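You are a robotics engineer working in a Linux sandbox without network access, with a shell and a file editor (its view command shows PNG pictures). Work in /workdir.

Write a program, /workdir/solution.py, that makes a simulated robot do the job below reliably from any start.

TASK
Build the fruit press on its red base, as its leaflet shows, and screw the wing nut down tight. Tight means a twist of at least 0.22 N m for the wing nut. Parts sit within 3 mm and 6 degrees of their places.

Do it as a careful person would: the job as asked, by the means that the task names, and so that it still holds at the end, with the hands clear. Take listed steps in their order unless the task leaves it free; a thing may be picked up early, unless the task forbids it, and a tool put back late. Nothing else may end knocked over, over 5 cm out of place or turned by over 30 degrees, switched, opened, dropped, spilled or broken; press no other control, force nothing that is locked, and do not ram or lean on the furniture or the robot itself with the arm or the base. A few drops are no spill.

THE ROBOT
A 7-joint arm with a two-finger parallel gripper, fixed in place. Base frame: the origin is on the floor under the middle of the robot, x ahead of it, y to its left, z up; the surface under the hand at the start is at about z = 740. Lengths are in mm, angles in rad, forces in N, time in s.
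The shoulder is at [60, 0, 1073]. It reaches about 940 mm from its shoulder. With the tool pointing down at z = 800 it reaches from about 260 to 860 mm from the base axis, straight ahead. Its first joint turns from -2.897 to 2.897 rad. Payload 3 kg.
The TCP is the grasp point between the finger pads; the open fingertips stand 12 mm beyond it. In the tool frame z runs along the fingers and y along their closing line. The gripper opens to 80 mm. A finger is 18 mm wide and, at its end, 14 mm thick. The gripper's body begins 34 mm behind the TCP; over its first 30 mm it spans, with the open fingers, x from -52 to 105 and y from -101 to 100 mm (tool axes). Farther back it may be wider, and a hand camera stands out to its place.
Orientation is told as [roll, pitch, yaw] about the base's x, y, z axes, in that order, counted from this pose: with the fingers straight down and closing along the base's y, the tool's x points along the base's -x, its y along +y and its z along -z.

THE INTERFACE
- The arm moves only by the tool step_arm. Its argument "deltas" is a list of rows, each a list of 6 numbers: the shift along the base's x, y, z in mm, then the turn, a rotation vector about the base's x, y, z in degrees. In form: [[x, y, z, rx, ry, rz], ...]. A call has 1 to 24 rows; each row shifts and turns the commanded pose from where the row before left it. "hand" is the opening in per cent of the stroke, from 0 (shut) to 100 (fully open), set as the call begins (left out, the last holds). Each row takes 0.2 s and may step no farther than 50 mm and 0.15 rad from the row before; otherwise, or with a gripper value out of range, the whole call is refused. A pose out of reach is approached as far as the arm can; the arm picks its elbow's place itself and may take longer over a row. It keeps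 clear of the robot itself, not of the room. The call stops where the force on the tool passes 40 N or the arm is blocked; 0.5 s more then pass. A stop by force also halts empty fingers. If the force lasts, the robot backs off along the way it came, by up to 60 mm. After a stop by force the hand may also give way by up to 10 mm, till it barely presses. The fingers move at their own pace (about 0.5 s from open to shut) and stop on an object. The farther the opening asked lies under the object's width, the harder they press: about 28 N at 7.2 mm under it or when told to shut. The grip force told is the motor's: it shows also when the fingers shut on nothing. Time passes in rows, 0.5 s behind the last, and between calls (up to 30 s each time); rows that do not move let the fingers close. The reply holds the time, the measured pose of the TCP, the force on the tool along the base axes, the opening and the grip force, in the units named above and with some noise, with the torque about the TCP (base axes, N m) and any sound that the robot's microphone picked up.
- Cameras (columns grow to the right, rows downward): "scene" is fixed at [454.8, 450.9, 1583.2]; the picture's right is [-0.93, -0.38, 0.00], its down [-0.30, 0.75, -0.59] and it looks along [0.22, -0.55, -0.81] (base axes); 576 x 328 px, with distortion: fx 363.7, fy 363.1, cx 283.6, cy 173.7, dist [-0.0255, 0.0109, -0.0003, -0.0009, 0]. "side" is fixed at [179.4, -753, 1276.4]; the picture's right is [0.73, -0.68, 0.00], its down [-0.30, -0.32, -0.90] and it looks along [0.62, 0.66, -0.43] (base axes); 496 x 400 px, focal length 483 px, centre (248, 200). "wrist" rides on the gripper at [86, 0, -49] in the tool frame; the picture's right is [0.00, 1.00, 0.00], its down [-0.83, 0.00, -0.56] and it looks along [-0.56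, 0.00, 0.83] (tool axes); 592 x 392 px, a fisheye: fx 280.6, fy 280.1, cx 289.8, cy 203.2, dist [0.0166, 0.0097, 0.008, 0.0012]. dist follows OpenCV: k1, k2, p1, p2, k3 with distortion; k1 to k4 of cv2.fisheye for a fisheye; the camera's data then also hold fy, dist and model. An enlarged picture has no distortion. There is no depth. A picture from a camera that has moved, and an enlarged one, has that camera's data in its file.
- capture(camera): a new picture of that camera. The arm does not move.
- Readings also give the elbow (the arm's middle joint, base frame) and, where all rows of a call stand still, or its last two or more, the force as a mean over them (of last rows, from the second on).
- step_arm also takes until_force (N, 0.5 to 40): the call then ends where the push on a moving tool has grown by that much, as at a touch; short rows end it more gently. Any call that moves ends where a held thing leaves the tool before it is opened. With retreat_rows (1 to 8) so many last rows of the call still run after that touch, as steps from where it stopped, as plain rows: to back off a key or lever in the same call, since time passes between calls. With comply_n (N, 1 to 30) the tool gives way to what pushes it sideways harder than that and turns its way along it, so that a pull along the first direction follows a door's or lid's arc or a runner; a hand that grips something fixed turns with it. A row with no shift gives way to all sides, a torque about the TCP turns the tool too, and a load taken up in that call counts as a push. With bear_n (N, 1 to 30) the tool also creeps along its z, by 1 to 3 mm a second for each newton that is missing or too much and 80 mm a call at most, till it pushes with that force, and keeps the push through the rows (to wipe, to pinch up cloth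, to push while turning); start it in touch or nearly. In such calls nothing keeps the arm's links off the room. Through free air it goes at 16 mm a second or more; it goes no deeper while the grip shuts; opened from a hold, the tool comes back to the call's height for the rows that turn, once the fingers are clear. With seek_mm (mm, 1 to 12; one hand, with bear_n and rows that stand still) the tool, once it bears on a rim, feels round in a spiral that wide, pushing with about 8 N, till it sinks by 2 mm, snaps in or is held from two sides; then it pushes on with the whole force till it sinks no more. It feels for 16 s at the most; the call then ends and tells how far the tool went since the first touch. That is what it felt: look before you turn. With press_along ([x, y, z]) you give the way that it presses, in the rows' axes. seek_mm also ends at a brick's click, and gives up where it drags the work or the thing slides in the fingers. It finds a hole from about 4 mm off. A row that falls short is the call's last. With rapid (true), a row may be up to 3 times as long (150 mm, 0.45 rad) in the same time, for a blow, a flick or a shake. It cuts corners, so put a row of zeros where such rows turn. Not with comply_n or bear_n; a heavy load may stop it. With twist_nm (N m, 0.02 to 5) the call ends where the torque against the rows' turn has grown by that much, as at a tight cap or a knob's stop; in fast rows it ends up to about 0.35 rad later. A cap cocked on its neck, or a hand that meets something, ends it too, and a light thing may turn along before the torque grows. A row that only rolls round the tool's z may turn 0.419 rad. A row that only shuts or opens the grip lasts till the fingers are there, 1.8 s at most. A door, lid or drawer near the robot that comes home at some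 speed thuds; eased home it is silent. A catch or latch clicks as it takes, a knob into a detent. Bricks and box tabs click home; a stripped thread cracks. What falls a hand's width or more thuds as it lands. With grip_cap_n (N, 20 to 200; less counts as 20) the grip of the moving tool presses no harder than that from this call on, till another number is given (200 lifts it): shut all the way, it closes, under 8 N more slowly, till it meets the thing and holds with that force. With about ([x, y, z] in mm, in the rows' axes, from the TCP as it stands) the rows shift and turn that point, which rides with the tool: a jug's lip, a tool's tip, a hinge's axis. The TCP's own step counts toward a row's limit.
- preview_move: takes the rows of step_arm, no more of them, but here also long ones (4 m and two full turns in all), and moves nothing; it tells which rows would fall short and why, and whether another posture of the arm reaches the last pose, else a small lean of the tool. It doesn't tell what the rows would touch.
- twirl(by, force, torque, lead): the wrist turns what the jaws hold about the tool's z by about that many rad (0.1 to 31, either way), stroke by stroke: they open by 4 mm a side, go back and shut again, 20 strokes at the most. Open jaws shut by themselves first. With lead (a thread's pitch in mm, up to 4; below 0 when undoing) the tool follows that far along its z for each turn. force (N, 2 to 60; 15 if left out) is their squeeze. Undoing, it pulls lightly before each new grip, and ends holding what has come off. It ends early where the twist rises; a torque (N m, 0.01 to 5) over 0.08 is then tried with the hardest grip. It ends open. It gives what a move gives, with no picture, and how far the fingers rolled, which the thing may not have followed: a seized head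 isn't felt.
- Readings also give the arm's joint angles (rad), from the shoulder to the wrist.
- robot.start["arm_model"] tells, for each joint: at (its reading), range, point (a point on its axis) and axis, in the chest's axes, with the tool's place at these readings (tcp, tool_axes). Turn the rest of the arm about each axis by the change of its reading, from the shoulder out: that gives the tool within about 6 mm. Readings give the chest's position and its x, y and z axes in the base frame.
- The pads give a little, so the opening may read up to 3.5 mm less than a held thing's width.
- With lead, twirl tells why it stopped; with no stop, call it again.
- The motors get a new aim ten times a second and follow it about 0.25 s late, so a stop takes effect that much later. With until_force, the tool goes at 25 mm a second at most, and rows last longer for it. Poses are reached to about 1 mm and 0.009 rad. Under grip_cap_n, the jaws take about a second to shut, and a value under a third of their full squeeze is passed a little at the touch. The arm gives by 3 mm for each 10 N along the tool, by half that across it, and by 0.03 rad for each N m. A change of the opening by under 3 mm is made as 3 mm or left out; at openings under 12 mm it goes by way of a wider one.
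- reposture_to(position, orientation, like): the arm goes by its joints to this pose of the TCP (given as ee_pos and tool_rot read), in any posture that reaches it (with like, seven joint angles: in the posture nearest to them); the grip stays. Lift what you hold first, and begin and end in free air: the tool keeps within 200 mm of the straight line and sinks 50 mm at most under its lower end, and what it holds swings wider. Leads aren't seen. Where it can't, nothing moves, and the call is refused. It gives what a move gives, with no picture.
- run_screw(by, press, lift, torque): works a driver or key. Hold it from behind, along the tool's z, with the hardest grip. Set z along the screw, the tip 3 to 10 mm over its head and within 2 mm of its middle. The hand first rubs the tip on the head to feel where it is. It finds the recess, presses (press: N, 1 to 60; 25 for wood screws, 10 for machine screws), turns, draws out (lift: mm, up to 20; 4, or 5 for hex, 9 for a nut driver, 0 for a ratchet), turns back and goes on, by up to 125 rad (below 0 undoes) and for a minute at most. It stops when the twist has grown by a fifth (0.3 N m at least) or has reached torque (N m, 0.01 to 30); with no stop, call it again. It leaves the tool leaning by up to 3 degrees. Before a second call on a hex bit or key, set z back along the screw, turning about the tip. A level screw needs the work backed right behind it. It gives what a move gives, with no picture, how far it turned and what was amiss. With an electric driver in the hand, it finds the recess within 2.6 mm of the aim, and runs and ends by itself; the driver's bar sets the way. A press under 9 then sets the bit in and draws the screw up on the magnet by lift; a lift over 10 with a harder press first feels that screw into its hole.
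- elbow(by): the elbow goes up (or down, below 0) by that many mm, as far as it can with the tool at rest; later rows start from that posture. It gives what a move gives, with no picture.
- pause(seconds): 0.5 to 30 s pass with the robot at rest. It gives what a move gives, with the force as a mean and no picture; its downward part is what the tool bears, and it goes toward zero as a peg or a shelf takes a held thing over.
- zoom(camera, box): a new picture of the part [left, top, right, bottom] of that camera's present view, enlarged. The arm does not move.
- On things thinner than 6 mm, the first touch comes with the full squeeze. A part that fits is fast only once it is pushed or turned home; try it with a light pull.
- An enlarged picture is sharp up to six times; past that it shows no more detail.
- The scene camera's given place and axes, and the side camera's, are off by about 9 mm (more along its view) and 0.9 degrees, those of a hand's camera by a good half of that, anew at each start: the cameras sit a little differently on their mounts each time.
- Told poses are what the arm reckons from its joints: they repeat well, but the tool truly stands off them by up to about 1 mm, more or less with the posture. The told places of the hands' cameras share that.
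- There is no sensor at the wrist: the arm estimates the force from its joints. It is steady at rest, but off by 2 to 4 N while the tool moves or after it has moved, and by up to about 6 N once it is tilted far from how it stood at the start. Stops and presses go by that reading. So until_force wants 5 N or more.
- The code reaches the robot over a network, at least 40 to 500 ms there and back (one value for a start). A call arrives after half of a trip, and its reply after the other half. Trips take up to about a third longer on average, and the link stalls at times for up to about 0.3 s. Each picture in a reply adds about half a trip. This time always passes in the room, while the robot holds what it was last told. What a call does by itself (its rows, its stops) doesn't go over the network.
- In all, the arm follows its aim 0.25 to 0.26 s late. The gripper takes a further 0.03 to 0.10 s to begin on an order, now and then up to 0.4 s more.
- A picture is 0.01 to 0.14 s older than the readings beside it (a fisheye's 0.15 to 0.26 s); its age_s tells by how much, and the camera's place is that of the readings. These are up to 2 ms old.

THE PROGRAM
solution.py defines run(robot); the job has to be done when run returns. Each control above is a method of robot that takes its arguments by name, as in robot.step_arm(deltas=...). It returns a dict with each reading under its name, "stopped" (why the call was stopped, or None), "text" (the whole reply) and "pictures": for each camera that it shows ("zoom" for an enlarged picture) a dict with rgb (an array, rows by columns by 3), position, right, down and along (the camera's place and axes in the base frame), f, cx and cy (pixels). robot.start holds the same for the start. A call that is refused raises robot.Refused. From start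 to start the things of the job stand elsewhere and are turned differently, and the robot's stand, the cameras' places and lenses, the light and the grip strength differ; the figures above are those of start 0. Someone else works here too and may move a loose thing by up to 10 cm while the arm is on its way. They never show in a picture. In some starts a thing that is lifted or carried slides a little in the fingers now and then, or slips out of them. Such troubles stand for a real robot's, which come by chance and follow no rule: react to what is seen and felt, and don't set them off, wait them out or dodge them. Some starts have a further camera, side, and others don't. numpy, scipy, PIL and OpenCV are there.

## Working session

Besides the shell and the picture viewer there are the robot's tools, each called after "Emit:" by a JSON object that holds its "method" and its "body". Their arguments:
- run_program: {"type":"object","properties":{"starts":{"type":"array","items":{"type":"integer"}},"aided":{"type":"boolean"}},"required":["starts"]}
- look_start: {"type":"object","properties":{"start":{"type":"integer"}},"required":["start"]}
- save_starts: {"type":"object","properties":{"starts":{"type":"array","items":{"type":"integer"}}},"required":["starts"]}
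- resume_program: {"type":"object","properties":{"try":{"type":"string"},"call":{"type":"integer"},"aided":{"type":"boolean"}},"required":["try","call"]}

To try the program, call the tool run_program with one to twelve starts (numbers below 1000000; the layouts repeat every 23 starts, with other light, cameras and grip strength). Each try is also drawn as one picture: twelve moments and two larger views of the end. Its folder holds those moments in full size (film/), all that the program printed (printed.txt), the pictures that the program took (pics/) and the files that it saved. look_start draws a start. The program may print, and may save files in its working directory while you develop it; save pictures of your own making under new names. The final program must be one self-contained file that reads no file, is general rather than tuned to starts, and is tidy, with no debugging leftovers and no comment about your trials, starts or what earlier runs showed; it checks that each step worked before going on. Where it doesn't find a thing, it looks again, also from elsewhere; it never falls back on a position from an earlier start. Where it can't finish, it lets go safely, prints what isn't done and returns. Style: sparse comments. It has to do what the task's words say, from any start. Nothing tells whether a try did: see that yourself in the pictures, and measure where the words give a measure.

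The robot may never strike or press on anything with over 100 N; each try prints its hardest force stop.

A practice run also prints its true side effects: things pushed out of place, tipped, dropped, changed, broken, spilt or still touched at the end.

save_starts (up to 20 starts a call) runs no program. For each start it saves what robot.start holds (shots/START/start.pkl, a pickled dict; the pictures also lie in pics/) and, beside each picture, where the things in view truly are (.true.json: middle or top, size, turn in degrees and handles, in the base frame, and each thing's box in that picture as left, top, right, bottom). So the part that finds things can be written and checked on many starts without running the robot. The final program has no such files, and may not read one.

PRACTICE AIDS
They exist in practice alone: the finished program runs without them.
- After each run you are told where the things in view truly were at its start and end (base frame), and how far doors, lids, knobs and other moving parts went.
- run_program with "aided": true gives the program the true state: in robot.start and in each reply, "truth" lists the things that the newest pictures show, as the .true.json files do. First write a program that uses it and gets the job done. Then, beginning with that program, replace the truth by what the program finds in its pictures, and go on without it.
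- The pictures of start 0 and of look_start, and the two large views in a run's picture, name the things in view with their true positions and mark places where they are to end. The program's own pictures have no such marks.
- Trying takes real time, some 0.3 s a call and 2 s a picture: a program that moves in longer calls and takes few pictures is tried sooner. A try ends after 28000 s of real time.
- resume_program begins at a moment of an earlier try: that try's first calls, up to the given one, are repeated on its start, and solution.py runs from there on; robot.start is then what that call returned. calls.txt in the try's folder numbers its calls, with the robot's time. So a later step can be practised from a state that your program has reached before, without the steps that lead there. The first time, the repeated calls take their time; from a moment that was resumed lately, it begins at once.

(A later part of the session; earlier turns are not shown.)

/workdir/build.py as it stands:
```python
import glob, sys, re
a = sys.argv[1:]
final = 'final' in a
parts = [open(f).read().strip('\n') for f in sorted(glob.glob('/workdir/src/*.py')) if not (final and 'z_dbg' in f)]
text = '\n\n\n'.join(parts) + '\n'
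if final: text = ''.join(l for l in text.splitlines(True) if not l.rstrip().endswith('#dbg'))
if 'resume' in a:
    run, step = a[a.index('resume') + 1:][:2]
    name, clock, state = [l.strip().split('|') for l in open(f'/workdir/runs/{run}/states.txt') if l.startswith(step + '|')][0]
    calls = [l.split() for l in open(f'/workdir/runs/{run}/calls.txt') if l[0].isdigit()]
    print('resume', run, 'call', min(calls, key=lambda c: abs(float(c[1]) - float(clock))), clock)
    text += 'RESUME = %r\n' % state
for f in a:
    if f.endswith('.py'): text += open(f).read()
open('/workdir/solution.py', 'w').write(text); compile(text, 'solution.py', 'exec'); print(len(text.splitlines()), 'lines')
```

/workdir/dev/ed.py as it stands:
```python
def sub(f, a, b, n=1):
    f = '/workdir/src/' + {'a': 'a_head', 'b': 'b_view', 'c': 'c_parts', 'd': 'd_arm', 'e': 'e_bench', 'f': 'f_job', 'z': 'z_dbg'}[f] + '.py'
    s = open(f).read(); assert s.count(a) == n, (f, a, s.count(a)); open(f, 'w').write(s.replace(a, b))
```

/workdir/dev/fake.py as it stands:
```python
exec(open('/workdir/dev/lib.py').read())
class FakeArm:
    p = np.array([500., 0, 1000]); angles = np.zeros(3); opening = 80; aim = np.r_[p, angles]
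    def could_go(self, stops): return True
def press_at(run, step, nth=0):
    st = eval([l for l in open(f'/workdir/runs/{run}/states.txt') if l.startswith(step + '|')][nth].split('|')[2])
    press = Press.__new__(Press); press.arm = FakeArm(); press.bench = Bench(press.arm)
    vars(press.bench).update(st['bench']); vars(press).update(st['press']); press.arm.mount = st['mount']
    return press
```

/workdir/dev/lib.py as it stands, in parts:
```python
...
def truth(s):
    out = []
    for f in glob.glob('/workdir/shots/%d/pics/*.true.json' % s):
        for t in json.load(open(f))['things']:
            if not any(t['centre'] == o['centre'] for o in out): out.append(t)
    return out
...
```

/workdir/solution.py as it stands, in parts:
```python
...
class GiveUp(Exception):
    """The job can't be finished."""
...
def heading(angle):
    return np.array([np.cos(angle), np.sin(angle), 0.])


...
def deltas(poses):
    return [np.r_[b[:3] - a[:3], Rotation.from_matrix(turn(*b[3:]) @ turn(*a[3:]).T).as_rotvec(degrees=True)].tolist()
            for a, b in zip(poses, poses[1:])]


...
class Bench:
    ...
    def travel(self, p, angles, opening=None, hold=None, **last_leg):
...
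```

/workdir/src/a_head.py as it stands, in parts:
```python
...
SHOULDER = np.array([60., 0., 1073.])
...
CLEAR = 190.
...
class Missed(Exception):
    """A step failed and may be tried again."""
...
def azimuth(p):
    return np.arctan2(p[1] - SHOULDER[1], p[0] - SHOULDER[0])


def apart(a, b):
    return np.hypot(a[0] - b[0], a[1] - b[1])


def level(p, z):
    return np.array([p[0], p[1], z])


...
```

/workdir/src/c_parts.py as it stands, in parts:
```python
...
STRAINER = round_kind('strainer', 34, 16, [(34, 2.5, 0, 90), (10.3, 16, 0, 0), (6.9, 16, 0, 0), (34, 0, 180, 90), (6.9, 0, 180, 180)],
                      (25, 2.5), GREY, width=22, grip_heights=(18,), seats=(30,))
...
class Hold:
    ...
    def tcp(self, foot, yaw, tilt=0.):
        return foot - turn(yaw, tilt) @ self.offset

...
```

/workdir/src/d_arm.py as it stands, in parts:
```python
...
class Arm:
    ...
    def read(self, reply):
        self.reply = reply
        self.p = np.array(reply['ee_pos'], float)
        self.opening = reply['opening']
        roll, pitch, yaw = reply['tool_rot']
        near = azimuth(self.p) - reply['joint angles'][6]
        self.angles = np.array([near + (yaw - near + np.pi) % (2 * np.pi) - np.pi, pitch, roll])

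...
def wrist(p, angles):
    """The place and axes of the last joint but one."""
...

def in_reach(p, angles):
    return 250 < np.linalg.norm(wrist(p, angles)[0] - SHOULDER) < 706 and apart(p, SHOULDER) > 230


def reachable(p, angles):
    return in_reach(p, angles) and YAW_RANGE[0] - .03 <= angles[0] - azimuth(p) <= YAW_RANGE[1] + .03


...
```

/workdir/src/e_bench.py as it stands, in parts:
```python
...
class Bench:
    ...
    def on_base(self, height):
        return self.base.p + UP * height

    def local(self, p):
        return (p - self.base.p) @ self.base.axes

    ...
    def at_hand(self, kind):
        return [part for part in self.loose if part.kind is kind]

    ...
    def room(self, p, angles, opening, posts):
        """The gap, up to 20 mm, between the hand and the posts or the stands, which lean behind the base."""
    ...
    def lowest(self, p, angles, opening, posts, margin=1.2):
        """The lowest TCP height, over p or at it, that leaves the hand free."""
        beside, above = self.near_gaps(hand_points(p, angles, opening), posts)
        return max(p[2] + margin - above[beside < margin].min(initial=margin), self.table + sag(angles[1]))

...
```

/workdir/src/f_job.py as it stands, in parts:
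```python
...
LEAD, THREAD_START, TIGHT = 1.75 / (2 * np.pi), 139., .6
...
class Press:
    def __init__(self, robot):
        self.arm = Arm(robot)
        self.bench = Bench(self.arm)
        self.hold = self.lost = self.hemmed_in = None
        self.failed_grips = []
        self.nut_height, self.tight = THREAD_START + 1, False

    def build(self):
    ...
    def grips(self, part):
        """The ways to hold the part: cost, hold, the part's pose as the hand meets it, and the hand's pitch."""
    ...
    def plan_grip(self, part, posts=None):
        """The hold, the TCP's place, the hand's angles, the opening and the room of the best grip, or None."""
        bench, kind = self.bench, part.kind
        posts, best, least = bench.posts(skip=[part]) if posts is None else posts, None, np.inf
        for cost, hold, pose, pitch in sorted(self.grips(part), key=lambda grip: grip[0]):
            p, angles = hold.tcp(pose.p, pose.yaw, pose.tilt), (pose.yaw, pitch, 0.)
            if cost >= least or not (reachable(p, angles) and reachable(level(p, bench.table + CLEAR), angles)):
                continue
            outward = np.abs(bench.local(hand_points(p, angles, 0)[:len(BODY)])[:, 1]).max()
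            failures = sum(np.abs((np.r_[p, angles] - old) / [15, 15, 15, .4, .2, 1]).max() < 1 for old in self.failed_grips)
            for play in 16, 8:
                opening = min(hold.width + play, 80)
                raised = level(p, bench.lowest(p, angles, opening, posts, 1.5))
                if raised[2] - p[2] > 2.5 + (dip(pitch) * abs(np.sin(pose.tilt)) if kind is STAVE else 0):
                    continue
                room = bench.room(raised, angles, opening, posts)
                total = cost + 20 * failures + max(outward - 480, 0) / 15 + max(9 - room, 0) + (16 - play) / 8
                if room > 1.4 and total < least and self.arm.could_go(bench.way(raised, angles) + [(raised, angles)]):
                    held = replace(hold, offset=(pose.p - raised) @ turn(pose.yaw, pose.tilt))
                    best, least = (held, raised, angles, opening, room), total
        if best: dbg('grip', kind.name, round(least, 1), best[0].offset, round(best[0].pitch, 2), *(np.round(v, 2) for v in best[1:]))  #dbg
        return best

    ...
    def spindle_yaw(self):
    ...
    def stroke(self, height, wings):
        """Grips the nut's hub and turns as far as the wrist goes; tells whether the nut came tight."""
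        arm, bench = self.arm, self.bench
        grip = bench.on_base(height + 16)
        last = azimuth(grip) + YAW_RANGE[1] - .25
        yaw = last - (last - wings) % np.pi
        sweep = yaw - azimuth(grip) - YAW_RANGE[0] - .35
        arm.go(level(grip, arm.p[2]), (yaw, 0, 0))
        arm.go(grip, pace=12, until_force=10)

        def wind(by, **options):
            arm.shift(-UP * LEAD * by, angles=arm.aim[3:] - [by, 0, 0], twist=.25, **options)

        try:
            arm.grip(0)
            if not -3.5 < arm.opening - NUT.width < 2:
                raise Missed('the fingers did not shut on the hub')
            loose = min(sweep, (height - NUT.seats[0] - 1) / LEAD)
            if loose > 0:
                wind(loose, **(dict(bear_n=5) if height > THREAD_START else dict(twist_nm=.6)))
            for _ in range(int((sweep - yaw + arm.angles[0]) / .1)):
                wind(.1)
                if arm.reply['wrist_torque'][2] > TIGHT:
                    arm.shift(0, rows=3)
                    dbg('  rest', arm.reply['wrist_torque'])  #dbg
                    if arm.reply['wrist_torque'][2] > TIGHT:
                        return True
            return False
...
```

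View /workdir/runs/034_start17/film.png

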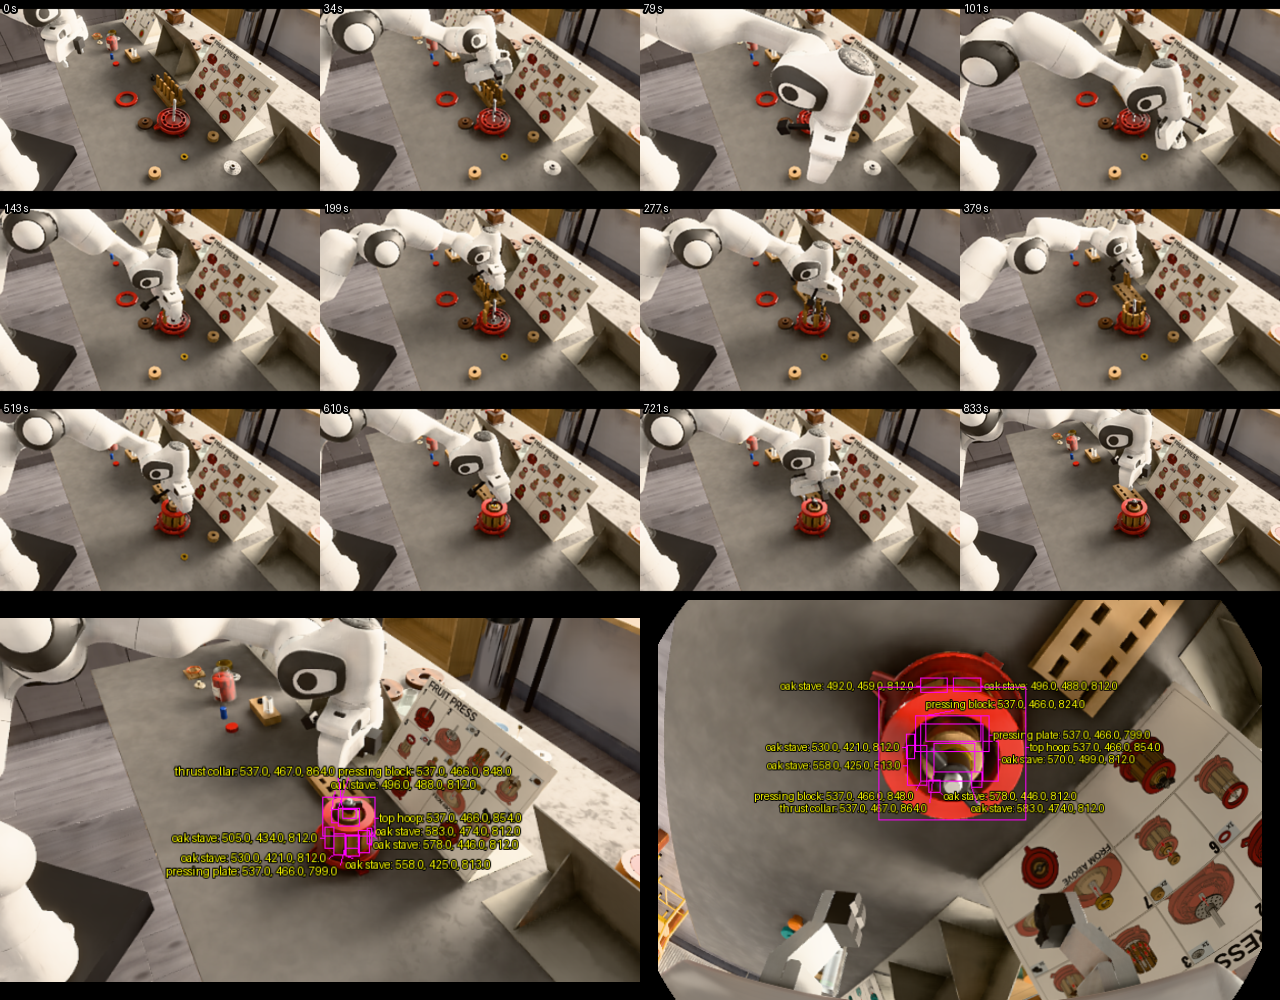

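Emit:
{"method": "run_program", "body": {"starts": [18,19,20,21,2]}}

```text
start 18: the program ran to its end; ended at 892 s after 787 calls; force stops 0; side effects: none; picture: runs/035_start18/film.png
truly, at the start (base frame, mm): oak stave middle [719.0, 112.0, 788.0], turned -176.0 degrees; oak stave middle [721.0, 74.0, 788.0], turned -176.0 degrees; oak stave middle [724.0, 36.0, 788.0], turned -176.0 degrees; oak stave middle [726.0, -2.0, 788.0], turned -176.0 degrees; oak stave middle [729.0, -40.0, 788.0], turned -176.0 degrees; oak stave middle [765.0, 115.0, 788.0], turned -176.0 degrees; oak stave middle [767.0, 77.0, 788.0], turned -176.0 degrees; oak stave middle [770.0, 39.0, 788.0], turned -176.0 degrees; oak stave middle [772.0, 1.0, 788.0], turned -176.0 degrees; oak stave middle [775.0, -37.0, 788.0], turned -176.0 degrees; strainer plate middle [535.0, -243.0, 748.0], turned -124.0 degrees; pressing plate middle [525.0, -141.0, 753.0], turned 92.0 degrees; pressing block middle [718.0, -276.0, 752.0], turned 169.0 degrees; pressing block middle [725.0, -357.0, 752.0], turned 148.0 degrees; thrust collar middle [651.0, -366.0, 744.0], turned -65.0 degrees; top hoop middle [515.0, 201.0, 746.0], turned -40.0 degrees
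truly, at the end (base frame, mm): oak stave middle [674.0, -106.0, 812.0], turned 72.0 degrees; oak stave middle [623.0, -177.0, 812.0], turned -144.0 degrees; oak stave middle [697.0, -123.0, 812.0], turned -144.0 degrees; oak stave middle [646.0, -194.0, 812.0], turned -108.0 degrees; oak stave middle [614.0, -150.0, 812.0], turned -180.0 degrees; oak stave middle [706.0, -150.0, 812.0], turned 1.0 degrees; oak stave middle [674.0, -193.0, 812.0], turned -72.0 degrees; oak stave middle [623.0, -123.0, 812.0], turned 144.0 degrees; oak stave middle [697.0, -177.0, 812.0], turned -35.0 degrees; oak stave middle [646.0, -106.0, 812.0], turned 108.0 degrees; strainer plate middle [660.0, -150.0, 778.0], turned -130.0 degrees; pressing plate middle [660.0, -150.0, 799.0], turned 93.0 degrees; pressing block middle [660.0, -151.0, 848.0], turned 79.0 degrees; pressing block middle [660.0, -150.0, 824.0], turned 162.0 degrees; thrust collar middle [660.0, -150.0, 864.0], turned -49.0 degrees; top hoop middle [659.0, -150.0, 853.0], turned -83.0 degrees
strainer: it slipped out of the fingers; trying again
The press is built and its wing nut is tight.

start 19: the program ran to its end; ended at 163 s after 114 calls; force stops 0; side effects: none; picture: runs/035_start19/film.png
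truly, at the start (base frame, mm): oak stave middle [676.0, 163.0, 788.0], turned -170.0 degrees; oak stave middle [682.0, 126.0, 788.0], turned -170.0 degrees; oak stave middle [688.0, 88.0, 788.0], turned -170.0 degrees; oak stave middle [695.0, 51.0, 788.0], turned -170.0 degrees; oak stave middle [701.0, 13.0, 788.0], turned -170.0 degrees; oak stave middle [721.0, 171.0, 788.0], turned -170.0 degrees; oak stave middle [727.0, 133.0, 788.0], turned -170.0 degrees; oak stave middle [734.0, 96.0, 788.0], turned -170.0 degrees; oak stave middle [740.0, 58.0, 788.0], turned -170.0 degrees; oak stave middle [746.0, 21.0, 788.0], turned -170.0 degrees; strainer plate middle [755.0, -548.0, 748.0], turned 129.0 degrees; pressing plate middle [757.0, -62.0, 753.0], turned 88.0 degrees; pressing block middle [573.0, -250.0, 752.0], turned -4.0 degrees; pressing block middle [558.0, -396.0, 752.0], turned 41.0 degrees; thrust collar middle [706.0, -450.0, 744.0], turned -8.0 degrees; top hoop middle [553.0, 9.0, 746.0], turned -67.0 degrees
truly, at the end (base frame, mm): oak stave middle [676.0, 163.0, 788.0], turned -170.0 degrees; oak stave middle [682.0, 126.0, 788.0], turned -170.0 degrees; oak stave middle [688.0, 88.0, 788.0], turned -170.0 degrees; oak stave middle [695.0, 51.0, 788.0], turned -170.0 degrees; oak stave middle [701.0, 13.0, 788.0], turned -170.0 degrees; oak stave middle [721.0, 171.0, 788.0], turned -170.0 degrees; oak stave middle [727.0, 133.0, 788.0], turned -170.0 degrees; oak stave middle [734.0, 96.0, 788.0], turned -170.0 degrees; oak stave middle [740.0, 58.0, 788.0], turned -170.0 degrees; oak stave middle [746.0, 21.0, 788.0], turned -170.0 degrees; strainer plate middle [755.0, -548.0, 748.0], turned 129.0 degrees; pressing plate middle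 [471.0, -529.0, 753.0], turned -99.0 degrees; pressing block middle [573.0, -250.0, 752.0], turned -4.0 degrees; pressing block middle [558.0, -396.0, 752.0], turned 41.0 degrees; thrust collar middle [706.0, -450.0, 744.0], turned -8.0 degrees; top hoop middle [553.0, 9.0, 746.0], turned -67.0 degrees
Stopped: there is no way to grip the strainer. Not done: strainer, stave 1, stave 2, stave 3, stave 4, stave 5, stave 6, stave 7, stave 8, stave 9, stave 10, pressing plate, top hoop, pressing block 1, pressing block 2, thrust collar, wing nut, tightening the wing nut

start 20: the program ran to its end; ended at 1079 s after 830 calls; force stops 1, the hardest at 40 N; side effects: none; picture: runs/035_start20/film.png
truly, at the start (base frame, mm): oak stave middle [758.0, 370.0, 788.0], turned 174.0 degrees; oak stave middle [754.0, 332.0, 788.0], turned 174.0 degrees; oak stave middle [750.0, 294.0, 788.0], turned 174.0 degrees; oak stave middle [746.0, 257.0, 788.0], turned 174.0 degrees; oak stave middle [742.0, 219.0, 788.0], turned 174.0 degrees; oak stave middle [804.0, 365.0, 788.0], turned 174.0 degrees; oak stave middle [800.0, 327.0, 788.0], turned 174.0 degrees; oak stave middle [796.0, 289.0, 788.0], turned 174.0 degrees; oak stave middle [792.0, 252.0, 788.0], turned 174.0 degrees; oak stave middle [788.0, 214.0, 788.0], turned 174.0 degrees; strainer plate middle [771.0, -322.0, 748.0], turned 55.0 degrees; pressing plate middle [806.0, -96.0, 753.0], turned -165.0 degrees; pressing block middle [684.0, -84.0, 752.0], turned 15.0 degrees; pressing block middle [649.0, -162.0, 752.0], turned 102.0 degrees; thrust collar middle [627.0, -247.0, 744.0], turned 71.0 degrees; top hoop middle [550.0, 271.0, 746.0], turned -34.0 degrees
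truly, at the end (base frame, mm): oak stave middle [724.0, 7.0, 812.0], turned -72.0 degrees; oak stave middle [673.0, 77.0, 812.0], turned 144.0 degrees; oak stave middle [747.0, 77.0, 812.0], turned -144.0 degrees; oak stave middle [696.0, 94.0, 812.0], turned 108.0 degrees; oak stave middle [664.0, 50.0, 812.0], turned 179.0 degrees; oak stave middle [724.0, 94.0, 812.0], turned 73.0 degrees; oak stave middle [756.0, 50.0, 812.0], turned 0.0 degrees; oak stave middle [673.0, 23.0, 812.0], turned -144.0 degrees; oak stave middle [747.0, 24.0, 812.0], turned -36.0 degrees; oak stave middle [696.0, 7.0, 812.0], turned -108.0 degrees; strainer plate middle [710.0, 50.0, 778.0], turned 84.0 degrees; pressing plate middle [709.0, 51.0, 799.0], turned -161.0 degrees; pressing block middle [709.0, 50.0, 824.0], turned -26.0 degrees; pressing block middle [709.0, 50.0, 848.0], turned 109.0 degrees; thrust collar middle [709.0, 50.0, 864.0], turned 108.0 degrees; top hoop middle [710.0, 50.0, 853.0], turned -62.0 degrees
strainer: it is not where it was seen; trying again
pressing block 2: it slipped out of the fingers; trying again
tightening the wing nut: the hand ran into something; trying again
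The press is built and its wing nut is tight.

start 21: the program ran to its end; ended at 795 s after 714 calls; force stops 0; side effects: none; picture: runs/035_start21/film.png
truly, at the start (base frame, mm): oak stave middle [659.0, 285.0, 788.0], turned -178.0 degrees; oak stave middle [660.0, 247.0, 788.0], turned -178.0 degrees; oak stave middle [661.0, 209.0, 788.0], turned -178.0 degrees; oak stave middle [663.0, 171.0, 788.0], turned -178.0 degrees; oak stave middle [664.0, 133.0, 788.0], turned -178.0 degrees; oak stave middle [705.0, 287.0, 788.0], turned -178.0 degrees; oak stave middle [706.0, 249.0, 788.0], turned -178.0 degrees; oak stave middle [707.0, 211.0, 788.0], turned -178.0 degrees; oak stave middle [709.0, 173.0, 788.0], turned -178.0 degrees; oak stave middle [710.0, 135.0, 788.0], turned -178.0 degrees; strainer plate middle [690.0, -143.0, 748.0], turned 82.0 degrees; pressing plate middle [554.0, -255.0, 753.0], turned 122.0 degrees; pressing block middle [624.0, -393.0, 752.0], turned -73.0 degrees; pressing block middle [525.0, -404.0, 752.0], turned -130.0 degrees; thrust collar middle [727.0, -416.0, 744.0], turned 117.0 degrees; top hoop middle [396.0, -120.0, 746.0], turned -60.0 degrees
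truly, at the end (base frame, mm): oak stave middle [624.0, -94.0, 812.0], turned -72.0 degrees; oak stave middle [573.0, -77.0, 812.0], turned -144.0 degrees; oak stave middle [647.0, -23.0, 812.0], turned -144.0 degrees; oak stave middle [596.0, -94.0, 812.0], turned -108.0 degrees; oak stave middle [564.0, -50.0, 812.0], turned -180.0 degrees; oak stave middle [624.0, -6.0, 812.0], turned 72.0 degrees; oak stave middle [656.0, -50.0, 813.0], turned 0.0 degrees; oak stave middle [573.0, -23.0, 812.0], turned 144.0 degrees; oak stave middle [648.0, -77.0, 813.0], turned -36.0 degrees; oak stave middle [596.0, -6.0, 812.0], turned 108.0 degrees; strainer plate middle [610.0, -50.0, 778.0], turned 102.0 degrees; pressing plate middle [610.0, -50.0, 799.0], turned 147.0 degrees; pressing block middle [610.0, -50.0, 824.0], turned -48.0 degrees; pressing block middle [611.0, -50.0, 848.0], turned -90.0 degrees; thrust collar middle [610.0, -50.0, 864.0], turned 141.0 degrees; top hoop middle [610.0, -50.0, 854.0], turned -49.0 degrees
The press is built and its wing nut is tight.

start 2: the program ran to its end; ended at 804 s after 709 calls; force stops 0; side effects: none; picture: runs/035_start2/film.png
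truly, at the start (base frame, mm): oak stave middle [769.0, 215.0, 788.0], turned 171.0 degrees; oak stave middle [764.0, 178.0, 788.0], turned 171.0 degrees; oak stave middle [758.0, 140.0, 788.0], turned 171.0 degrees; oak stave middle [752.0, 103.0, 788.0], turned 171.0 degrees; oak stave middle [746.0, 65.0, 788.0], turned 171.0 degrees; oak stave middle [815.0, 208.0, 788.0], turned 171.0 degrees; oak stave middle [809.0, 171.0, 788.0], turned 171.0 degrees; oak stave middle [803.0, 133.0, 788.0], turned 171.0 degrees; oak stave middle [798.0, 96.0, 788.0], turned 171.0 degrees; oak stave middle [792.0, 58.0, 788.0], turned 171.0 degrees; strainer plate middle [599.0, -480.0, 748.0], turned -137.0 degrees; pressing plate middle [814.0, -367.0, 753.0], turned 135.0 degrees; pressing block middle [669.0, -273.0, 752.0], turned 72.0 degrees; pressing block middle [634.0, -380.0, 752.0], turned -107.0 degrees; thrust collar middle [580.0, -130.0, 744.0], turned -160.0 degrees; top hoop middle [587.0, -10.0, 746.0], turned -174.0 degrees
truly, at the end (base frame, mm): oak stave middle [724.0, -56.0, 812.0], turned 72.0 degrees; oak stave middle [673.0, -127.0, 812.0], turned -143.0 degrees; oak stave middle [747.0, -73.0, 812.0], turned -144.0 degrees; oak stave middle [696.0, -144.0, 812.0], turned -108.0 degrees; oak stave middle [664.0, -100.0, 812.0], turned -180.0 degrees; oak stave middle [756.0, -100.0, 812.0], turned 0.0 degrees; oak stave middle [724.0, -143.0, 812.0], turned -72.0 degrees; oak stave middle [673.0, -73.0, 813.0], turned 144.0 degrees; oak stave middle [747.0, -127.0, 812.0], turned -36.0 degrees; oak stave middle [696.0, -56.0, 812.0], turned 108.0 degrees; strainer plate middle [710.0, -100.0, 778.0], turned -107.0 degrees; pressing plate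 middle [710.0, -100.0, 799.0], turned -26.0 degrees; pressing block middle [710.0, -100.0, 848.0], turned 108.0 degrees; pressing block middle [710.0, -100.0, 824.0], turned -85.0 degrees; thrust collar middle [709.0, -100.0, 864.0], turned -169.0 degrees; top hoop middle [710.0, -100.0, 853.0], turned 177.0 degrees
The press is built and its wing nut is tight.
```

```bash
cd /workdir && cat runs/035_start19/log.txt | cut -c1-400; echo; grep -E "MISSED|!|rest|spout|make room|push|found|set down|touched|preview|unwind" runs/035_start20/log.txt | cut -c1-260; tail -30 runs/035_start20/log.txt | cut -c1-200
```

```text
[1 10] spout [-108.23  -72.23  -36.23   -0.23   35.77   71.77  107.77] [ 0.26 -0.15 -0.29  1.78  0.09 -0.17 -0.04]
[2 14] base [ 665.1  -144.12  734.71    0.  ] 0.9 0.92
[3 19] base [ 663.77 -145.31  738.61    0.01] 0.85 0.74
[4 25] base [ 665.15 -154.96  736.33    0.  ] 0.84 0.84
[5 31] base [ 665.44 -146.05  736.35    0.01] 0.82 0.85
[6 40] base [ 666.31 -146.73  730.75   -0.  ] 0.83 0.68
[7 46] base [ 656.27 -142.08  735.66    0.  ] 0.86 0.9
[8 50] base [ 655.44 -146.43  734.09    0.  ] 0.91 0.97
[9 56] base [ 654.34 -153.02  735.53    0.  ] 0.83 0.8
[9 56] calibrated [ 660.24 -150.07  739.32   -0.      2.04   -1.8    -4.57    0.69   -1.55   -0.28] 0.8735163204747775 8
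[17 96] stock [('hoop', [553.2, 8.5], 0.97), ('plate', [757.4, -61.6], 0.96), ('strainer', [756.7, -548.3], 0.86), ('block', [559.3, -396.2], 0.97), ('block', [574.6, -248.6], 0.97), ('collar', [706.1, -450.1], 0.94), ('nut', [522.3, 178.8], 0.66)]
[18 112] rack [711.47  91.43 739.32] 0.16667345997184768 0.7097707
[18 112] grip pressing plate 15.0 [  0.     0.   -27.55] 0.2 [757.43 -61.64 766.87] [-2.1  0.2  0. ] 46 1.8
[18 112] grip pressing plate 1.0 [  0.   0. -26.] 0.0 [757.43 -61.64 765.32] [2.35 0.   0.  ] 46 9.25
[19 126] last look pressing plate [-0.26  0.39] 0.69 0.87
[19 126] set down [ 470.14 -530.02  765.6 ] [-0.91  0.    0.  ] 0.0
[20 149] held pressing plate [0.24 0.   0.26] -0.0 deg 0.87
[20 149] down at 0.6621388409461133 [ 470.58 -529.04  739.32]
[20 149] grip pressing block 0.3 [  0.   0. -19.] 0.0 [ 574.56 -248.6   758.32] [0.26 0.   0.  ] 64 13.0
[20 149] Traceback (most recent call last):
  File "solution.py", line 1580, in run
    press.build()
    ~~~~~~~~~~~^^
  File "solution.py", line 1081, in build
    self.next_step()
    ~~~~~~~~~~~~~~^^
  File "solution.py", line 1116, in next_step
    self.fit_ring(kind)
    ~~~~~~~~~~~~~^^^^^^
  File "solution.py", line 1404, in fit_ring
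    raise GiveUp(f'there is no way to grip the {kind.name}')
<run_path>.GiveUp: there is no way to grip the strainer


[1 7] spout [-107.96  -71.96  -35.96    0.04   36.04   72.04  108.04] [-0.21 -0.12 -0.2   1.95 -0.14 -0.06 -0.08]
[19 101] MISSED strainer it is not where it was seen
[27 150] found strainer [ 714.3  -289.12  740.25] -2.352777738722872 0.0 0.0 0.8752518630676213
[40 297] touched 5.1 of 18.0 [ 0.   -0.75]
[40 297] touched 4.8 of 18.0 [0.   0.05]
[70 641] MISSED pressing block 2 it slipped out of the fingers
[78 709] found pressing block [ 648.68 -167.16  740.25] -0.007116235595789 0.0 0.0 0.7311049744098489
[96 969]   ! 978.0 [709.6  49.6 886.9] ['stopped in row 1: the force on the tool passed its limit at 40 N (the readings are from af']
[96 969] MISSED tightening the wing nut the hand ran into something
[99 1036]   rest [-0.07, 0.54, 0.54]
[99 1036]   rest [0.17, 0.24, 0.84]
[80 746] held pressing block [-0.41  0.   -5.52] 0.4 deg 1.00
[80 746] release [709.7  49.2 872.7] 54.0 of 53.2
[81 759] seat pressing block 0.65
[81 759] grip thrust collar 0.0 [  0.   0. -14.] 0.0 [ 625.71 -246.15  754.25] [-0.52  0.    0.  ] 46 20.0
[82 765] last look thrust collar [ 1.41 -0.61] 0.7 0.61
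[83 778] held thrust collar [-0.22  0.   -2.04] -0.2 deg 1.00
[83 778] release [709.8  49.8 878.3] 40.6 of 41.5
[84 791] seat thrust collar 0.66
[84 791] grip wing nut 0.5 [  0.   0. -17.] 0.0 [671.5  373.38 757.25] [-0.78  0.    0.  ] 41 20.0
[85 796] last look wing nut [2.48 0.05] 0.65 0.73
[86 809] held wing nut [0.49 0.   0.12] 1.1 deg 0.83
[86 809] release [708.5  49.7 908.3] 11.2 of 32.5
[87 822] nut 140.7690287964307 -0.014246147462719128 0.85 0.79
[88 840] nut 138.4580567419525 0.009795166004036071 0.58 0.44
[89 856] nut 137.28367706321825 -0.024710997962623216 0.58 0.35
[90 872] nut 136.55848540859665 -0.002635463293370277 0.57 0.42
[91 888] nut 135.50115711395182 -0.018713518981151145 0.59 0.42
[92 904] nut 135.0386889873299 0.0029777688633096933 0.56 0.42
[93 920] nut 133.7032104051762 -0.00898111860531503 0.57 0.42
[94 936] nut 132.90951685277003 -4.720733213647854e-05 0.59 0.47
[95 953] nut 131.91081500061892 -0.02676749221999386 0.54 0.47
[96 969] nut 131.13771249861446 -0.007551903115453618 0.48 0.46
[96 969]   ! 978.0 [709.6  49.6 886.9] ['stopped in row 1: the force on the tool passed its limit at 40 N (the readings are from af']
[96 969] MISSED tightening the wing nut the hand ran into something
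[97 984] nut 131.65982926353098 0.015844268562148267 0.78 0.68
[98 996] nut 129.87285348690492 -0.02361137835952376 0.51 0.33
[99 1036] nut 129.45354850081534 -0.01283347832639481 0.52 0.44
[99 1036]   rest [-0.07, 0.54, 0.54]
[99 1036]   rest [0.17, 0.24, 0.84]
[100 1078] nut 129.05993340979148 0.6694658380757945 0.44 0.39
```

View /workdir/runs/035_start19/film.png

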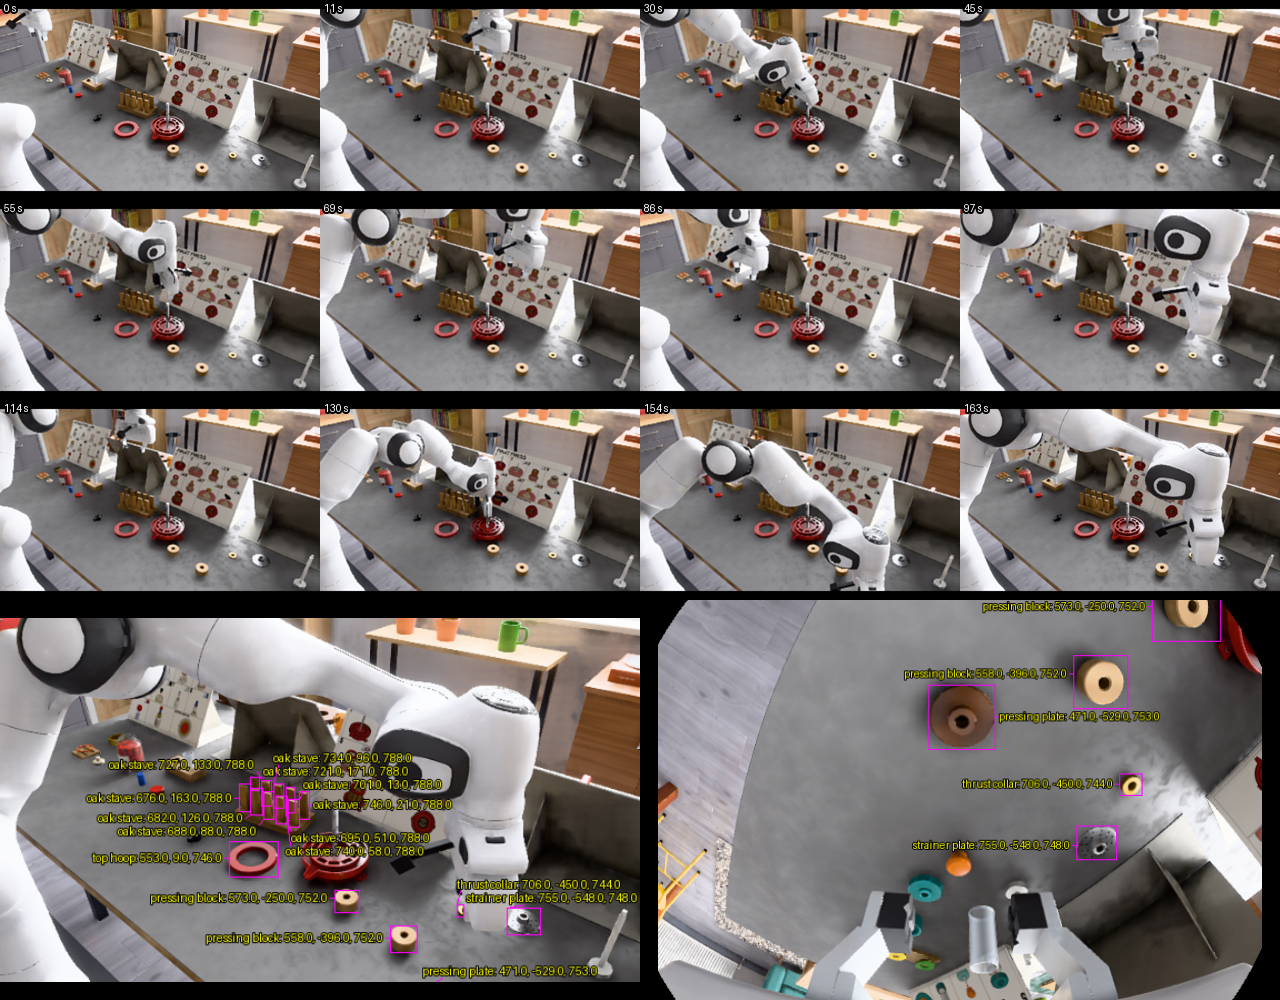

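```bash
cd /workdir && cat > /tmp/t19.py <<'E'
exec(open('/workdir/dev/fake.py').read())
press = press_at('035_start19', 'strainer', -1)
b = press.bench
part = b.at_hand(STRAINER)[0]
print(part.p, b.local(part.p), azimuth(part.p), apart(part.p, SHOULDER))
posts = b.posts(skip=[part])
n=0
for cost, hold, pose, pitch in sorted(press.grips(part), key=lambda g: g[0]):
    p, angles = hold.tcp(pose.p, pose.yaw, pose.tilt), (pose.yaw, pitch, 0.)
    r1, r2 = reachable(p, angles), reachable(level(p, b.table + CLEAR), angles)
    if r1:
        raised = level(p, b.lowest(p, angles, 30, posts, 1.5))
        print(round(cost,1), np.round(angles,2), hold.offset, r2, round(np.linalg.norm(wrist(p, angles)[0]-SHOULDER)), round(raised[2]-p[2],1), round(b.room(raised, angles, 30, posts),1)); n+=1
        if n>40: break
E
python3 /tmp/t19.py; grep -n "978\.\|97[0-9]\.\|96[0-9]\." runs/035_start20/moves.txt | tail -12 | cut -c1-330
```

```text
[ 756.73 -548.29  739.32] [  96.59 -398.2     0.  ] -0.6667347189703062 886.5955166902612
470:790.8 1 [0. 0. 0. 0. 0. 0.] {} -> [739.2  52.1 977.3] [0.08 0.09 0.  ] F [0.3, 0.5, -0.3] [-0.02, 0.15, -0.07] op 79.5 elb [290.9, 143.1, 1254.0] J [ 0.82  0.84 -1.04  1.48  0.71  1.33 -0.38] 
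471:792.0 1 [0. 0. 0. 0. 0. 0.] {} -> [739.2  52.1 977.4] [0.08 0.09 0.  ] F [0.3, 0.6, -0.2] [-0.02, 0.14, -0.07] op 79.5 elb [290.9, 143.1, 1254.0] J [ 0.82  0.84 -1.04  1.48  0.71  1.33 -0.38] 
553:960.4 3 [  0.2  -0.  -34.1   0.    0.    0. ] {'until_force': 10} -> [708.   49.7 888. ] [ 1.49 -0.01 -0.  ] F [1.7, -1.0, 0.5] [0.19, 0.24, -0.07] op 71.9 elb [282.0, 104.9, 1288.1] J [ 0.65  0.63 -0.64  1.8   0.49  0.86 -1.71] 
554:961.9 2 [0. 0. 0. 0. 0. 0.] {'hand': 0.0} -> [709.4  49.2 888.4] [ 1.49 -0.01 -0.01] F [6.8, -1.4, 0.0] [0.11, 0.26, -0.16] op 24.6 elb [282.0, 104.9, 1288.1] J [ 0.64  0.64 -0.64  1.8   0.49  0.86 -1.71] 
555:965.6 13 [   0.     0.    -0.9    0.    -0.  -178.5] {'twist_nm': 0.6} -> [709.8  50.4 887.7] [-1.63 -0.   -0.01] F [6.9, -0.8, 1.0] [-0.01, 0.12, -0.12] op 24.4 elb [276.1, 189.0, 1229.0] J [ 0.98  0.94 -1.1   1.74  0.94  1.1   1.18] 
556:967.3 2 [0. 0. 0. 0. 0. 0.] {'hand': 90.0} -> [709.7  50.5 887.6] [-1.63 -0.   -0.  ] F [1.1, -0.6, 0.0] [-0.07, 0.0, -0.09] op 71.6 elb [276.1, 189.0, 1229.0] J [ 0.98  0.94 -1.1   1.74  0.94  1.1   1.18] 
557:968.2 1 [-0.2 -0.2 34.7  0.   0.   0. ] {} -> [707.9  49.5 921.8] [-1.63 -0.   -0.  ] F [1.5, 0.1, -1.0] [0.09, 0.19, -0.1] op 71.6 elb [267.0, 185.0, 1246.1] J [ 1.    0.89 -1.15  1.75  0.9   1.13  1.19] 
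558:969.1 1 [0. 0. 0. 0. 0. 0.] {} -> [708.2  49.3 921.9] [-1.63 -0.   -0.01] F [1.5, -0.4, -0.4] [0.1, 0.21, -0.1] op 71.6 elb [267.0, 185.0, 1245.1] J [ 1.    0.89 -1.15  1.74  0.89  1.14  1.2 ] 
559:974.8 23 [  0.3   0.1  -0.2   0.1   0.1 179.5] {} -> [707.9  49.6 921.6] [1.51 0.   0.  ] F [0.2, -0.6, -0.5] [0.12, -0.06, -0.2] op 71.6 elb [271.0, 101.0, 1301.0] J [ 0.67  0.58 -0.67  1.79  0.45  0.93 -1.71] 
560:976.9 3 [  0.2   0.  -34.4   0.    0.    0. ] {'until_force': 10} -> [708.4  49.7 887. ] [ 1.51 -0.    0.  ] F [0.4, -0.6, 0.3] [0.04, 0.08, 0.05] op 71.6 elb [283.0, 105.0, 1287.0] J [ 0.64  0.64 -0.63  1.8   0.48  0.87 -1.73] 
561:978.0 2 [0. 0. 0. 0. 0. 0.] {'hand': 0.0} -> [709.6  49.6 886.9] [ 1.51 -0.    0.  ] F [-1.3, -0.8, 1.7] [0.05, -0.05, 0.06] op 24.4 elb [284.0, 105.1, 1287.0] J [ 0.64  0.64 -0.63  1.79  0.48  0.87 -1.73] ['stopped in row 1: the force on the tool passed its limit at 40 N (the readings are from af']
562:979.2 2 [0. 0. 0. 0. 0. 0.] {'hand': 90.0} -> [709.6  49.7 887. ] [ 1.51 -0.    0.  ] F [0.5, -1.3, 0.5] [0.12, 0.1, 0.06] op 72.2 elb [284.0, 105.1, 1287.0] J [ 0.64  0.64 -0.63  1.79  0.48  0.87 -1.73] 
```

```bash
cd /workdir && cp solution.py /tmp/sol_035.py && cat > dev/x_far.py <<'E'


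def experiment(press):
    arm, bench = press.arm, press.bench
    part = bench.at_hand(STRAINER)[0]
    az = azimuth(part.p)
    bench.travel(level(SHOULDER + 700 * heading(az), 740 + 200), (az + np.pi, .4, 0))
    for z in 18.5, 60, 190:
      for pitch in .45, .6, .7, .8, .95:
        for back in 0, 4, 8, 12:
            p, angles = level(part.p - heading(az) * back, bench.table + z), (az + np.pi, pitch, 0)
            poses = np.linspace(arm.aim, np.r_[p, angles], 5)
            text = arm.robot.preview_move(deltas=deltas(poses))['text']
            print(z, pitch, back, round(np.linalg.norm(wrist(p, angles)[0] - SHOULDER), 1), text[:150].replace('\n', ' '))
    raise GiveUp('experiment')
E
grep -c . runs/035_start19/states.txt; cut -d'|' -f1,2 runs/035_start19/states.txt; python3 build.py resume 035_start19 strainer dev/x_far.py
python3 - <<'E'
exec(open('/workdir/dev/lib.py').read())
for s in range(23):
    t = truth(s)
    far = sorted(((round(apart(o['centre'], SHOULDER)), o['name'].split()[0] if 'name' in o else '?') for o in t if o.get('name','').split()[-1] in ('stave','plate','block','collar','hoop','nut')), reverse=True)
    print(s, far[:2])
E
```

```text
4
finding the parts|1.6
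strainer|113.8
strainer|135.3
strainer|160.2
resume 035_start19 call ['82', '113.8', 's', 'step_arm'] 113.8
1640 lines
0 [(859, 'thrust'), (824, 'oak')]
1 [(750, 'pressing'), (690, 'pressing')]
2 [(839, 'pressing'), (783, 'oak')]
3 [(846, 'thrust'), (783, 'pressing')]
4 [(802, 'oak'), (784, 'oak')]
5 [(803, 'oak'), (788, 'oak')]
6 [(698, 'thrust'), (684, 'oak')]
7 [(764, 'oak'), (752, 'oak')]
8 [(742, 'pressing'), (728, 'oak')]
9 [(743, 'pressing'), (738, 'oak')]
10 [(720, 'oak'), (699, 'thrust')]
11 [(769, 'oak'), (754, 'oak')]
12 [(740, 'oak'), (735, 'oak')]
13 [(837, 'pressing'), (714, 'thrust')]
14 [(797, 'oak'), (789, 'oak')]
15 [(760, 'oak'), (737, 'oak')]
16 [(755, 'oak'), (741, 'oak')]
17 [(826, 'strainer'), (813, 'oak')]
18 [(755, 'pressing'), (716, 'oak')]
19 [(885, 'strainer'), (787, 'thrust')]
20 [(829, 'oak'), (809, 'oak')]
21 [(786, 'thrust'), (706, 'oak')]
22 [(686, 'oak'), (681, 'thrust')]
```

Emit:
{"method": "resume_program", "body": {"try": "035_start19", "call": 82}}

```text
start 19: the program ran to its end; ended at 146 s after 63 calls; force stops 0; side effects: none; picture: runs/036_start19/film.png
truly, at the start (base frame, mm): oak stave middle [676.0, 163.0, 788.0], turned -170.0 degrees; oak stave middle [682.0, 126.0, 788.0], turned -170.0 degrees; oak stave middle [688.0, 88.0, 788.0], turned -170.0 degrees; oak stave middle [695.0, 51.0, 788.0], turned -170.0 degrees; oak stave middle [701.0, 13.0, 788.0], turned -170.0 degrees; oak stave middle [721.0, 171.0, 788.0], turned -170.0 degrees; oak stave middle [727.0, 133.0, 788.0], turned -170.0 degrees; oak stave middle [734.0, 96.0, 788.0], turned -170.0 degrees; oak stave middle [740.0, 58.0, 788.0], turned -170.0 degrees; oak stave middle [746.0, 21.0, 788.0], turned -170.0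 degrees; strainer plate middle [755.0, -548.0, 748.0], turned 129.0 degrees; pressing plate middle [757.0, -62.0, 753.0], turned 88.0 degrees; pressing block middle [573.0, -250.0, 752.0], turned -4.0 degrees; pressing block middle [558.0, -396.0, 752.0], turned 41.0 degrees; thrust collar middle [706.0, -450.0, 744.0], turned -8.0 degrees; top hoop middle [553.0, 9.0, 746.0], turned -67.0 degrees
truly, at the end (base frame, mm): oak stave middle [676.0, 163.0, 788.0], turned -170.0 degrees; oak stave middle [682.0, 126.0, 788.0], turned -170.0 degrees; oak stave middle [688.0, 88.0, 788.0], turned -170.0 degrees; oak stave middle [695.0, 51.0, 788.0], turned -170.0 degrees; oak stave middle [701.0, 13.0, 788.0], turned -170.0 degrees; oak stave middle [721.0, 171.0, 788.0], turned -170.0 degrees; oak stave middle [727.0, 133.0, 788.0], turned -170.0 degrees; oak stave middle [734.0, 96.0, 788.0], turned -170.0 degrees; oak stave middle [740.0, 58.0, 788.0], turned -170.0 degrees; oak stave middle [746.0, 21.0, 788.0], turned -170.0 degrees; strainer plate middle [755.0, -548.0, 748.0], turned 129.0 degrees; pressing plate middle [757.0, -62.0, 753.0], turned 88.0 degrees; pressing block middle [573.0, -250.0, 752.0], turned -4.0 degrees; pressing block middle [558.0, -396.0, 752.0], turned 41.0 degrees; thrust collar middle [706.0, -450.0, 744.0], turned -8.0 degrees; top hoop middle [553.0, 9.0, 746.0], turned -67.0 degrees
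6 12 712.0 every row is in reach
18.5 0.7 0 718.4 every row is in reach
18.5 0.7 4 714.6 every row is in reach
18.5 0.7 8 710.8 every row is in reach
18.5 0.7 12 707.0 every row is in reach
18.5 0.8 0 716.1 every row is in reach
18.5 0.8 4 712.4 every row is in reach
18.5 0.8 8 708.6 every row is in reach
18.5 0.8 12 704.8 every row is in reach
18.5 0.95 0 718.2 every row is in reach
18.5 0.95 4 714.5 every row is in reach
18.5 0.95 8 710.8 every row is in reach
18.5 0.95 12 707.1 every row is in reach
60 0.45 0 728.2 would fall short: row 4 (row 4: the arm is stretched; short by 10.0 mm and 0.0 rad; no clear posture reaches the last pose from here)
60 0.45 4 724.3 would fall short: row 4 (row 4: the arm is stretched; short by 6.0 mm and 0.0 rad; no clear posture reaches the last pose from here)
60 0.45 8 720.3 every row is in reach
60 0.45 12 716.4 every row is in reach
60 0.6 0 713.6 every row is in reach
60 0.6 4 709.7 every row is in reach
60 0.6 8 705.8 every row is in reach
60 0.6 12 701.9 every row is in reach
60 0.7 0 707.2 every row is in reach
60 0.7 4 703.3 every row is in reach
60 0.7 8 699.4 every row is in reach
60 0.7 12 695.5 every row is in reach
60 0.8 0 703.7 every row is in reach
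60 0.8 4 699.8 every row is in reach
60 0.8 8 696.0 every row is in reach
60 0.8 12 692.1 every row is in reach
60 0.95 0 703.9 every row is in reach
60 0.95 4 700.1 every row is in reach
60 0.95 8 696.3 every row is in reach
60 0.95 12 692.5 every row is in reach
190 0.45 0 717.3 every row is in reach
190 0.45 4 713.3 every row is in reach
190 0.45 8 709.3 every row is in reach
190 0.45 12 705.3 every row is in reach
190 0.6 0 697.4 every row is in reach
190 0.6 4 693.5 every row is in reach
190 0.6 8 689.5 every row is in reach
190 0.6 12 685.5 every row is in reach
190 0.7 0 687.2 every row is in reach
190 0.7 4 683.2 every row is in reach
190 0.7 8 679.2 every row is in reach
190 0.7 12 675.2 every row is in reach
190 0.8 0 679.7 every row is in reach
190 0.8 4 675.7 every row is in reach
190 0.8 8 671.7 every row is in reach
190 0.8 12 667.7 every row is in reach
190 0.95 0 673.7 every row is in reach
190 0.95 4 669.8 every row is in reach
190 0.95 8 665.8 every row is in reach
190 0.95 12 661.9 every row is in reach
Stopped: experiment. Not done: strainer, stave 1, stave 2, stave 3, stave 4, stave 5, stave 6, stave 7, stave 8, stave 9, stave 10, pressing plate, top hoop, pressing block 1, pressing block 2, thrust collar, wing nut, tightening the wing nut
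```

```bash
cd /workdir && cat > /tmp/e4.py <<'E'
exec(open('/workdir/dev/ed.py').read())
sub('d', '''def in_reach(p, angles):
    return 250 < np.linalg.norm(wrist(p, angles)[0] - SHOULDER) < 706 and apart(p, SHOULDER) > 230


def reachable(p, angles):
    return in_reach(p, angles) and YAW''', '''def stretch(p, angles):
    """How far the wrist is beyond its easy reach; the arm is straight 12 mm beyond."""
    return np.linalg.norm(wrist(p, angles)[0] - SHOULDER) - 706


def in_reach(p, angles, beyond=0):
    return -456 < stretch(p, angles) < beyond and apart(p, SHOULDER) > 230


def reachable(p, angles, beyond=0):
    return in_reach(p, angles, beyond) and YAW''')
sub('f', '''            if cost >= least or not (reachable(p, angles) and reachable(level(p, bench.table + CLEAR), angles)):
                continue
''', '''            cost += 1.5 * max(stretch(p, angles), 0)
            if cost >= least or not (reachable(p, angles, 10) and reachable(level(p, bench.table + CLEAR), angles)):
                continue
''')
sub('f', "        self.nut_height, self.tight = THREAD_START + 1, False\n", "        self.nut_height, self.nut_aside, self.tight = THREAD_START + 1, np.zeros(3), False\n")
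sub('f', "        grip = bench.on_base(height + 16)\n", "        grip = bench.on_base(height + 16) + self.nut_aside\n")
sub('f', '''                raise Missed('the fingers did not shut on the hub')
''', '''                raise Missed('the fingers did not shut on the hub')
            across = heading(yaw + np.pi / 2)
            self.nut_aside = np.clip(self.nut_aside + across * ((arm.p - grip) @ across), -2, 2)
''')
E
python3 /tmp/e4.py && python3 build.py && cat > /tmp/t19.py <<'E'
exec(open('/workdir/dev/fake.py').read())
press = press_at('035_start19', 'strainer', -1)
b = press.bench
t=time.time(); g = press.plan_grip(b.at_hand(STRAINER)[0]); print(time.time()-t, stretch(g[1], g[2]))
press.hold = g[0]; print(press.spindle_yaw())
E
python3 /tmp/t19.py
```

```text
1632 lines
grip strainer 26.7 [  0.     0.   -20.82] 0.8 [ 756.73 -548.29  760.14] [2.33 0.8  0.  ] 38 20.0
0.15531063079833984 9.5505786702646
-0.8449916536137654
```

```bash
cd /workdir && sed -i 's/cost += 1.5 \* max(stretch(p, angles), 0)/cost += 3 * max(stretch(p, angles), 0)/' src/f_job.py && python3 /tmp/t19.py && python3 build.py
```

```text
grip strainer 34.4 [ -5.    -0.   -20.82] 0.8 [ 752.45 -545.7   760.14] [2.6 0.8 0. ] 38 20.0
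0.17494440078735352 4.8032304824033645
-0.8449916536137654
1632 lines
```

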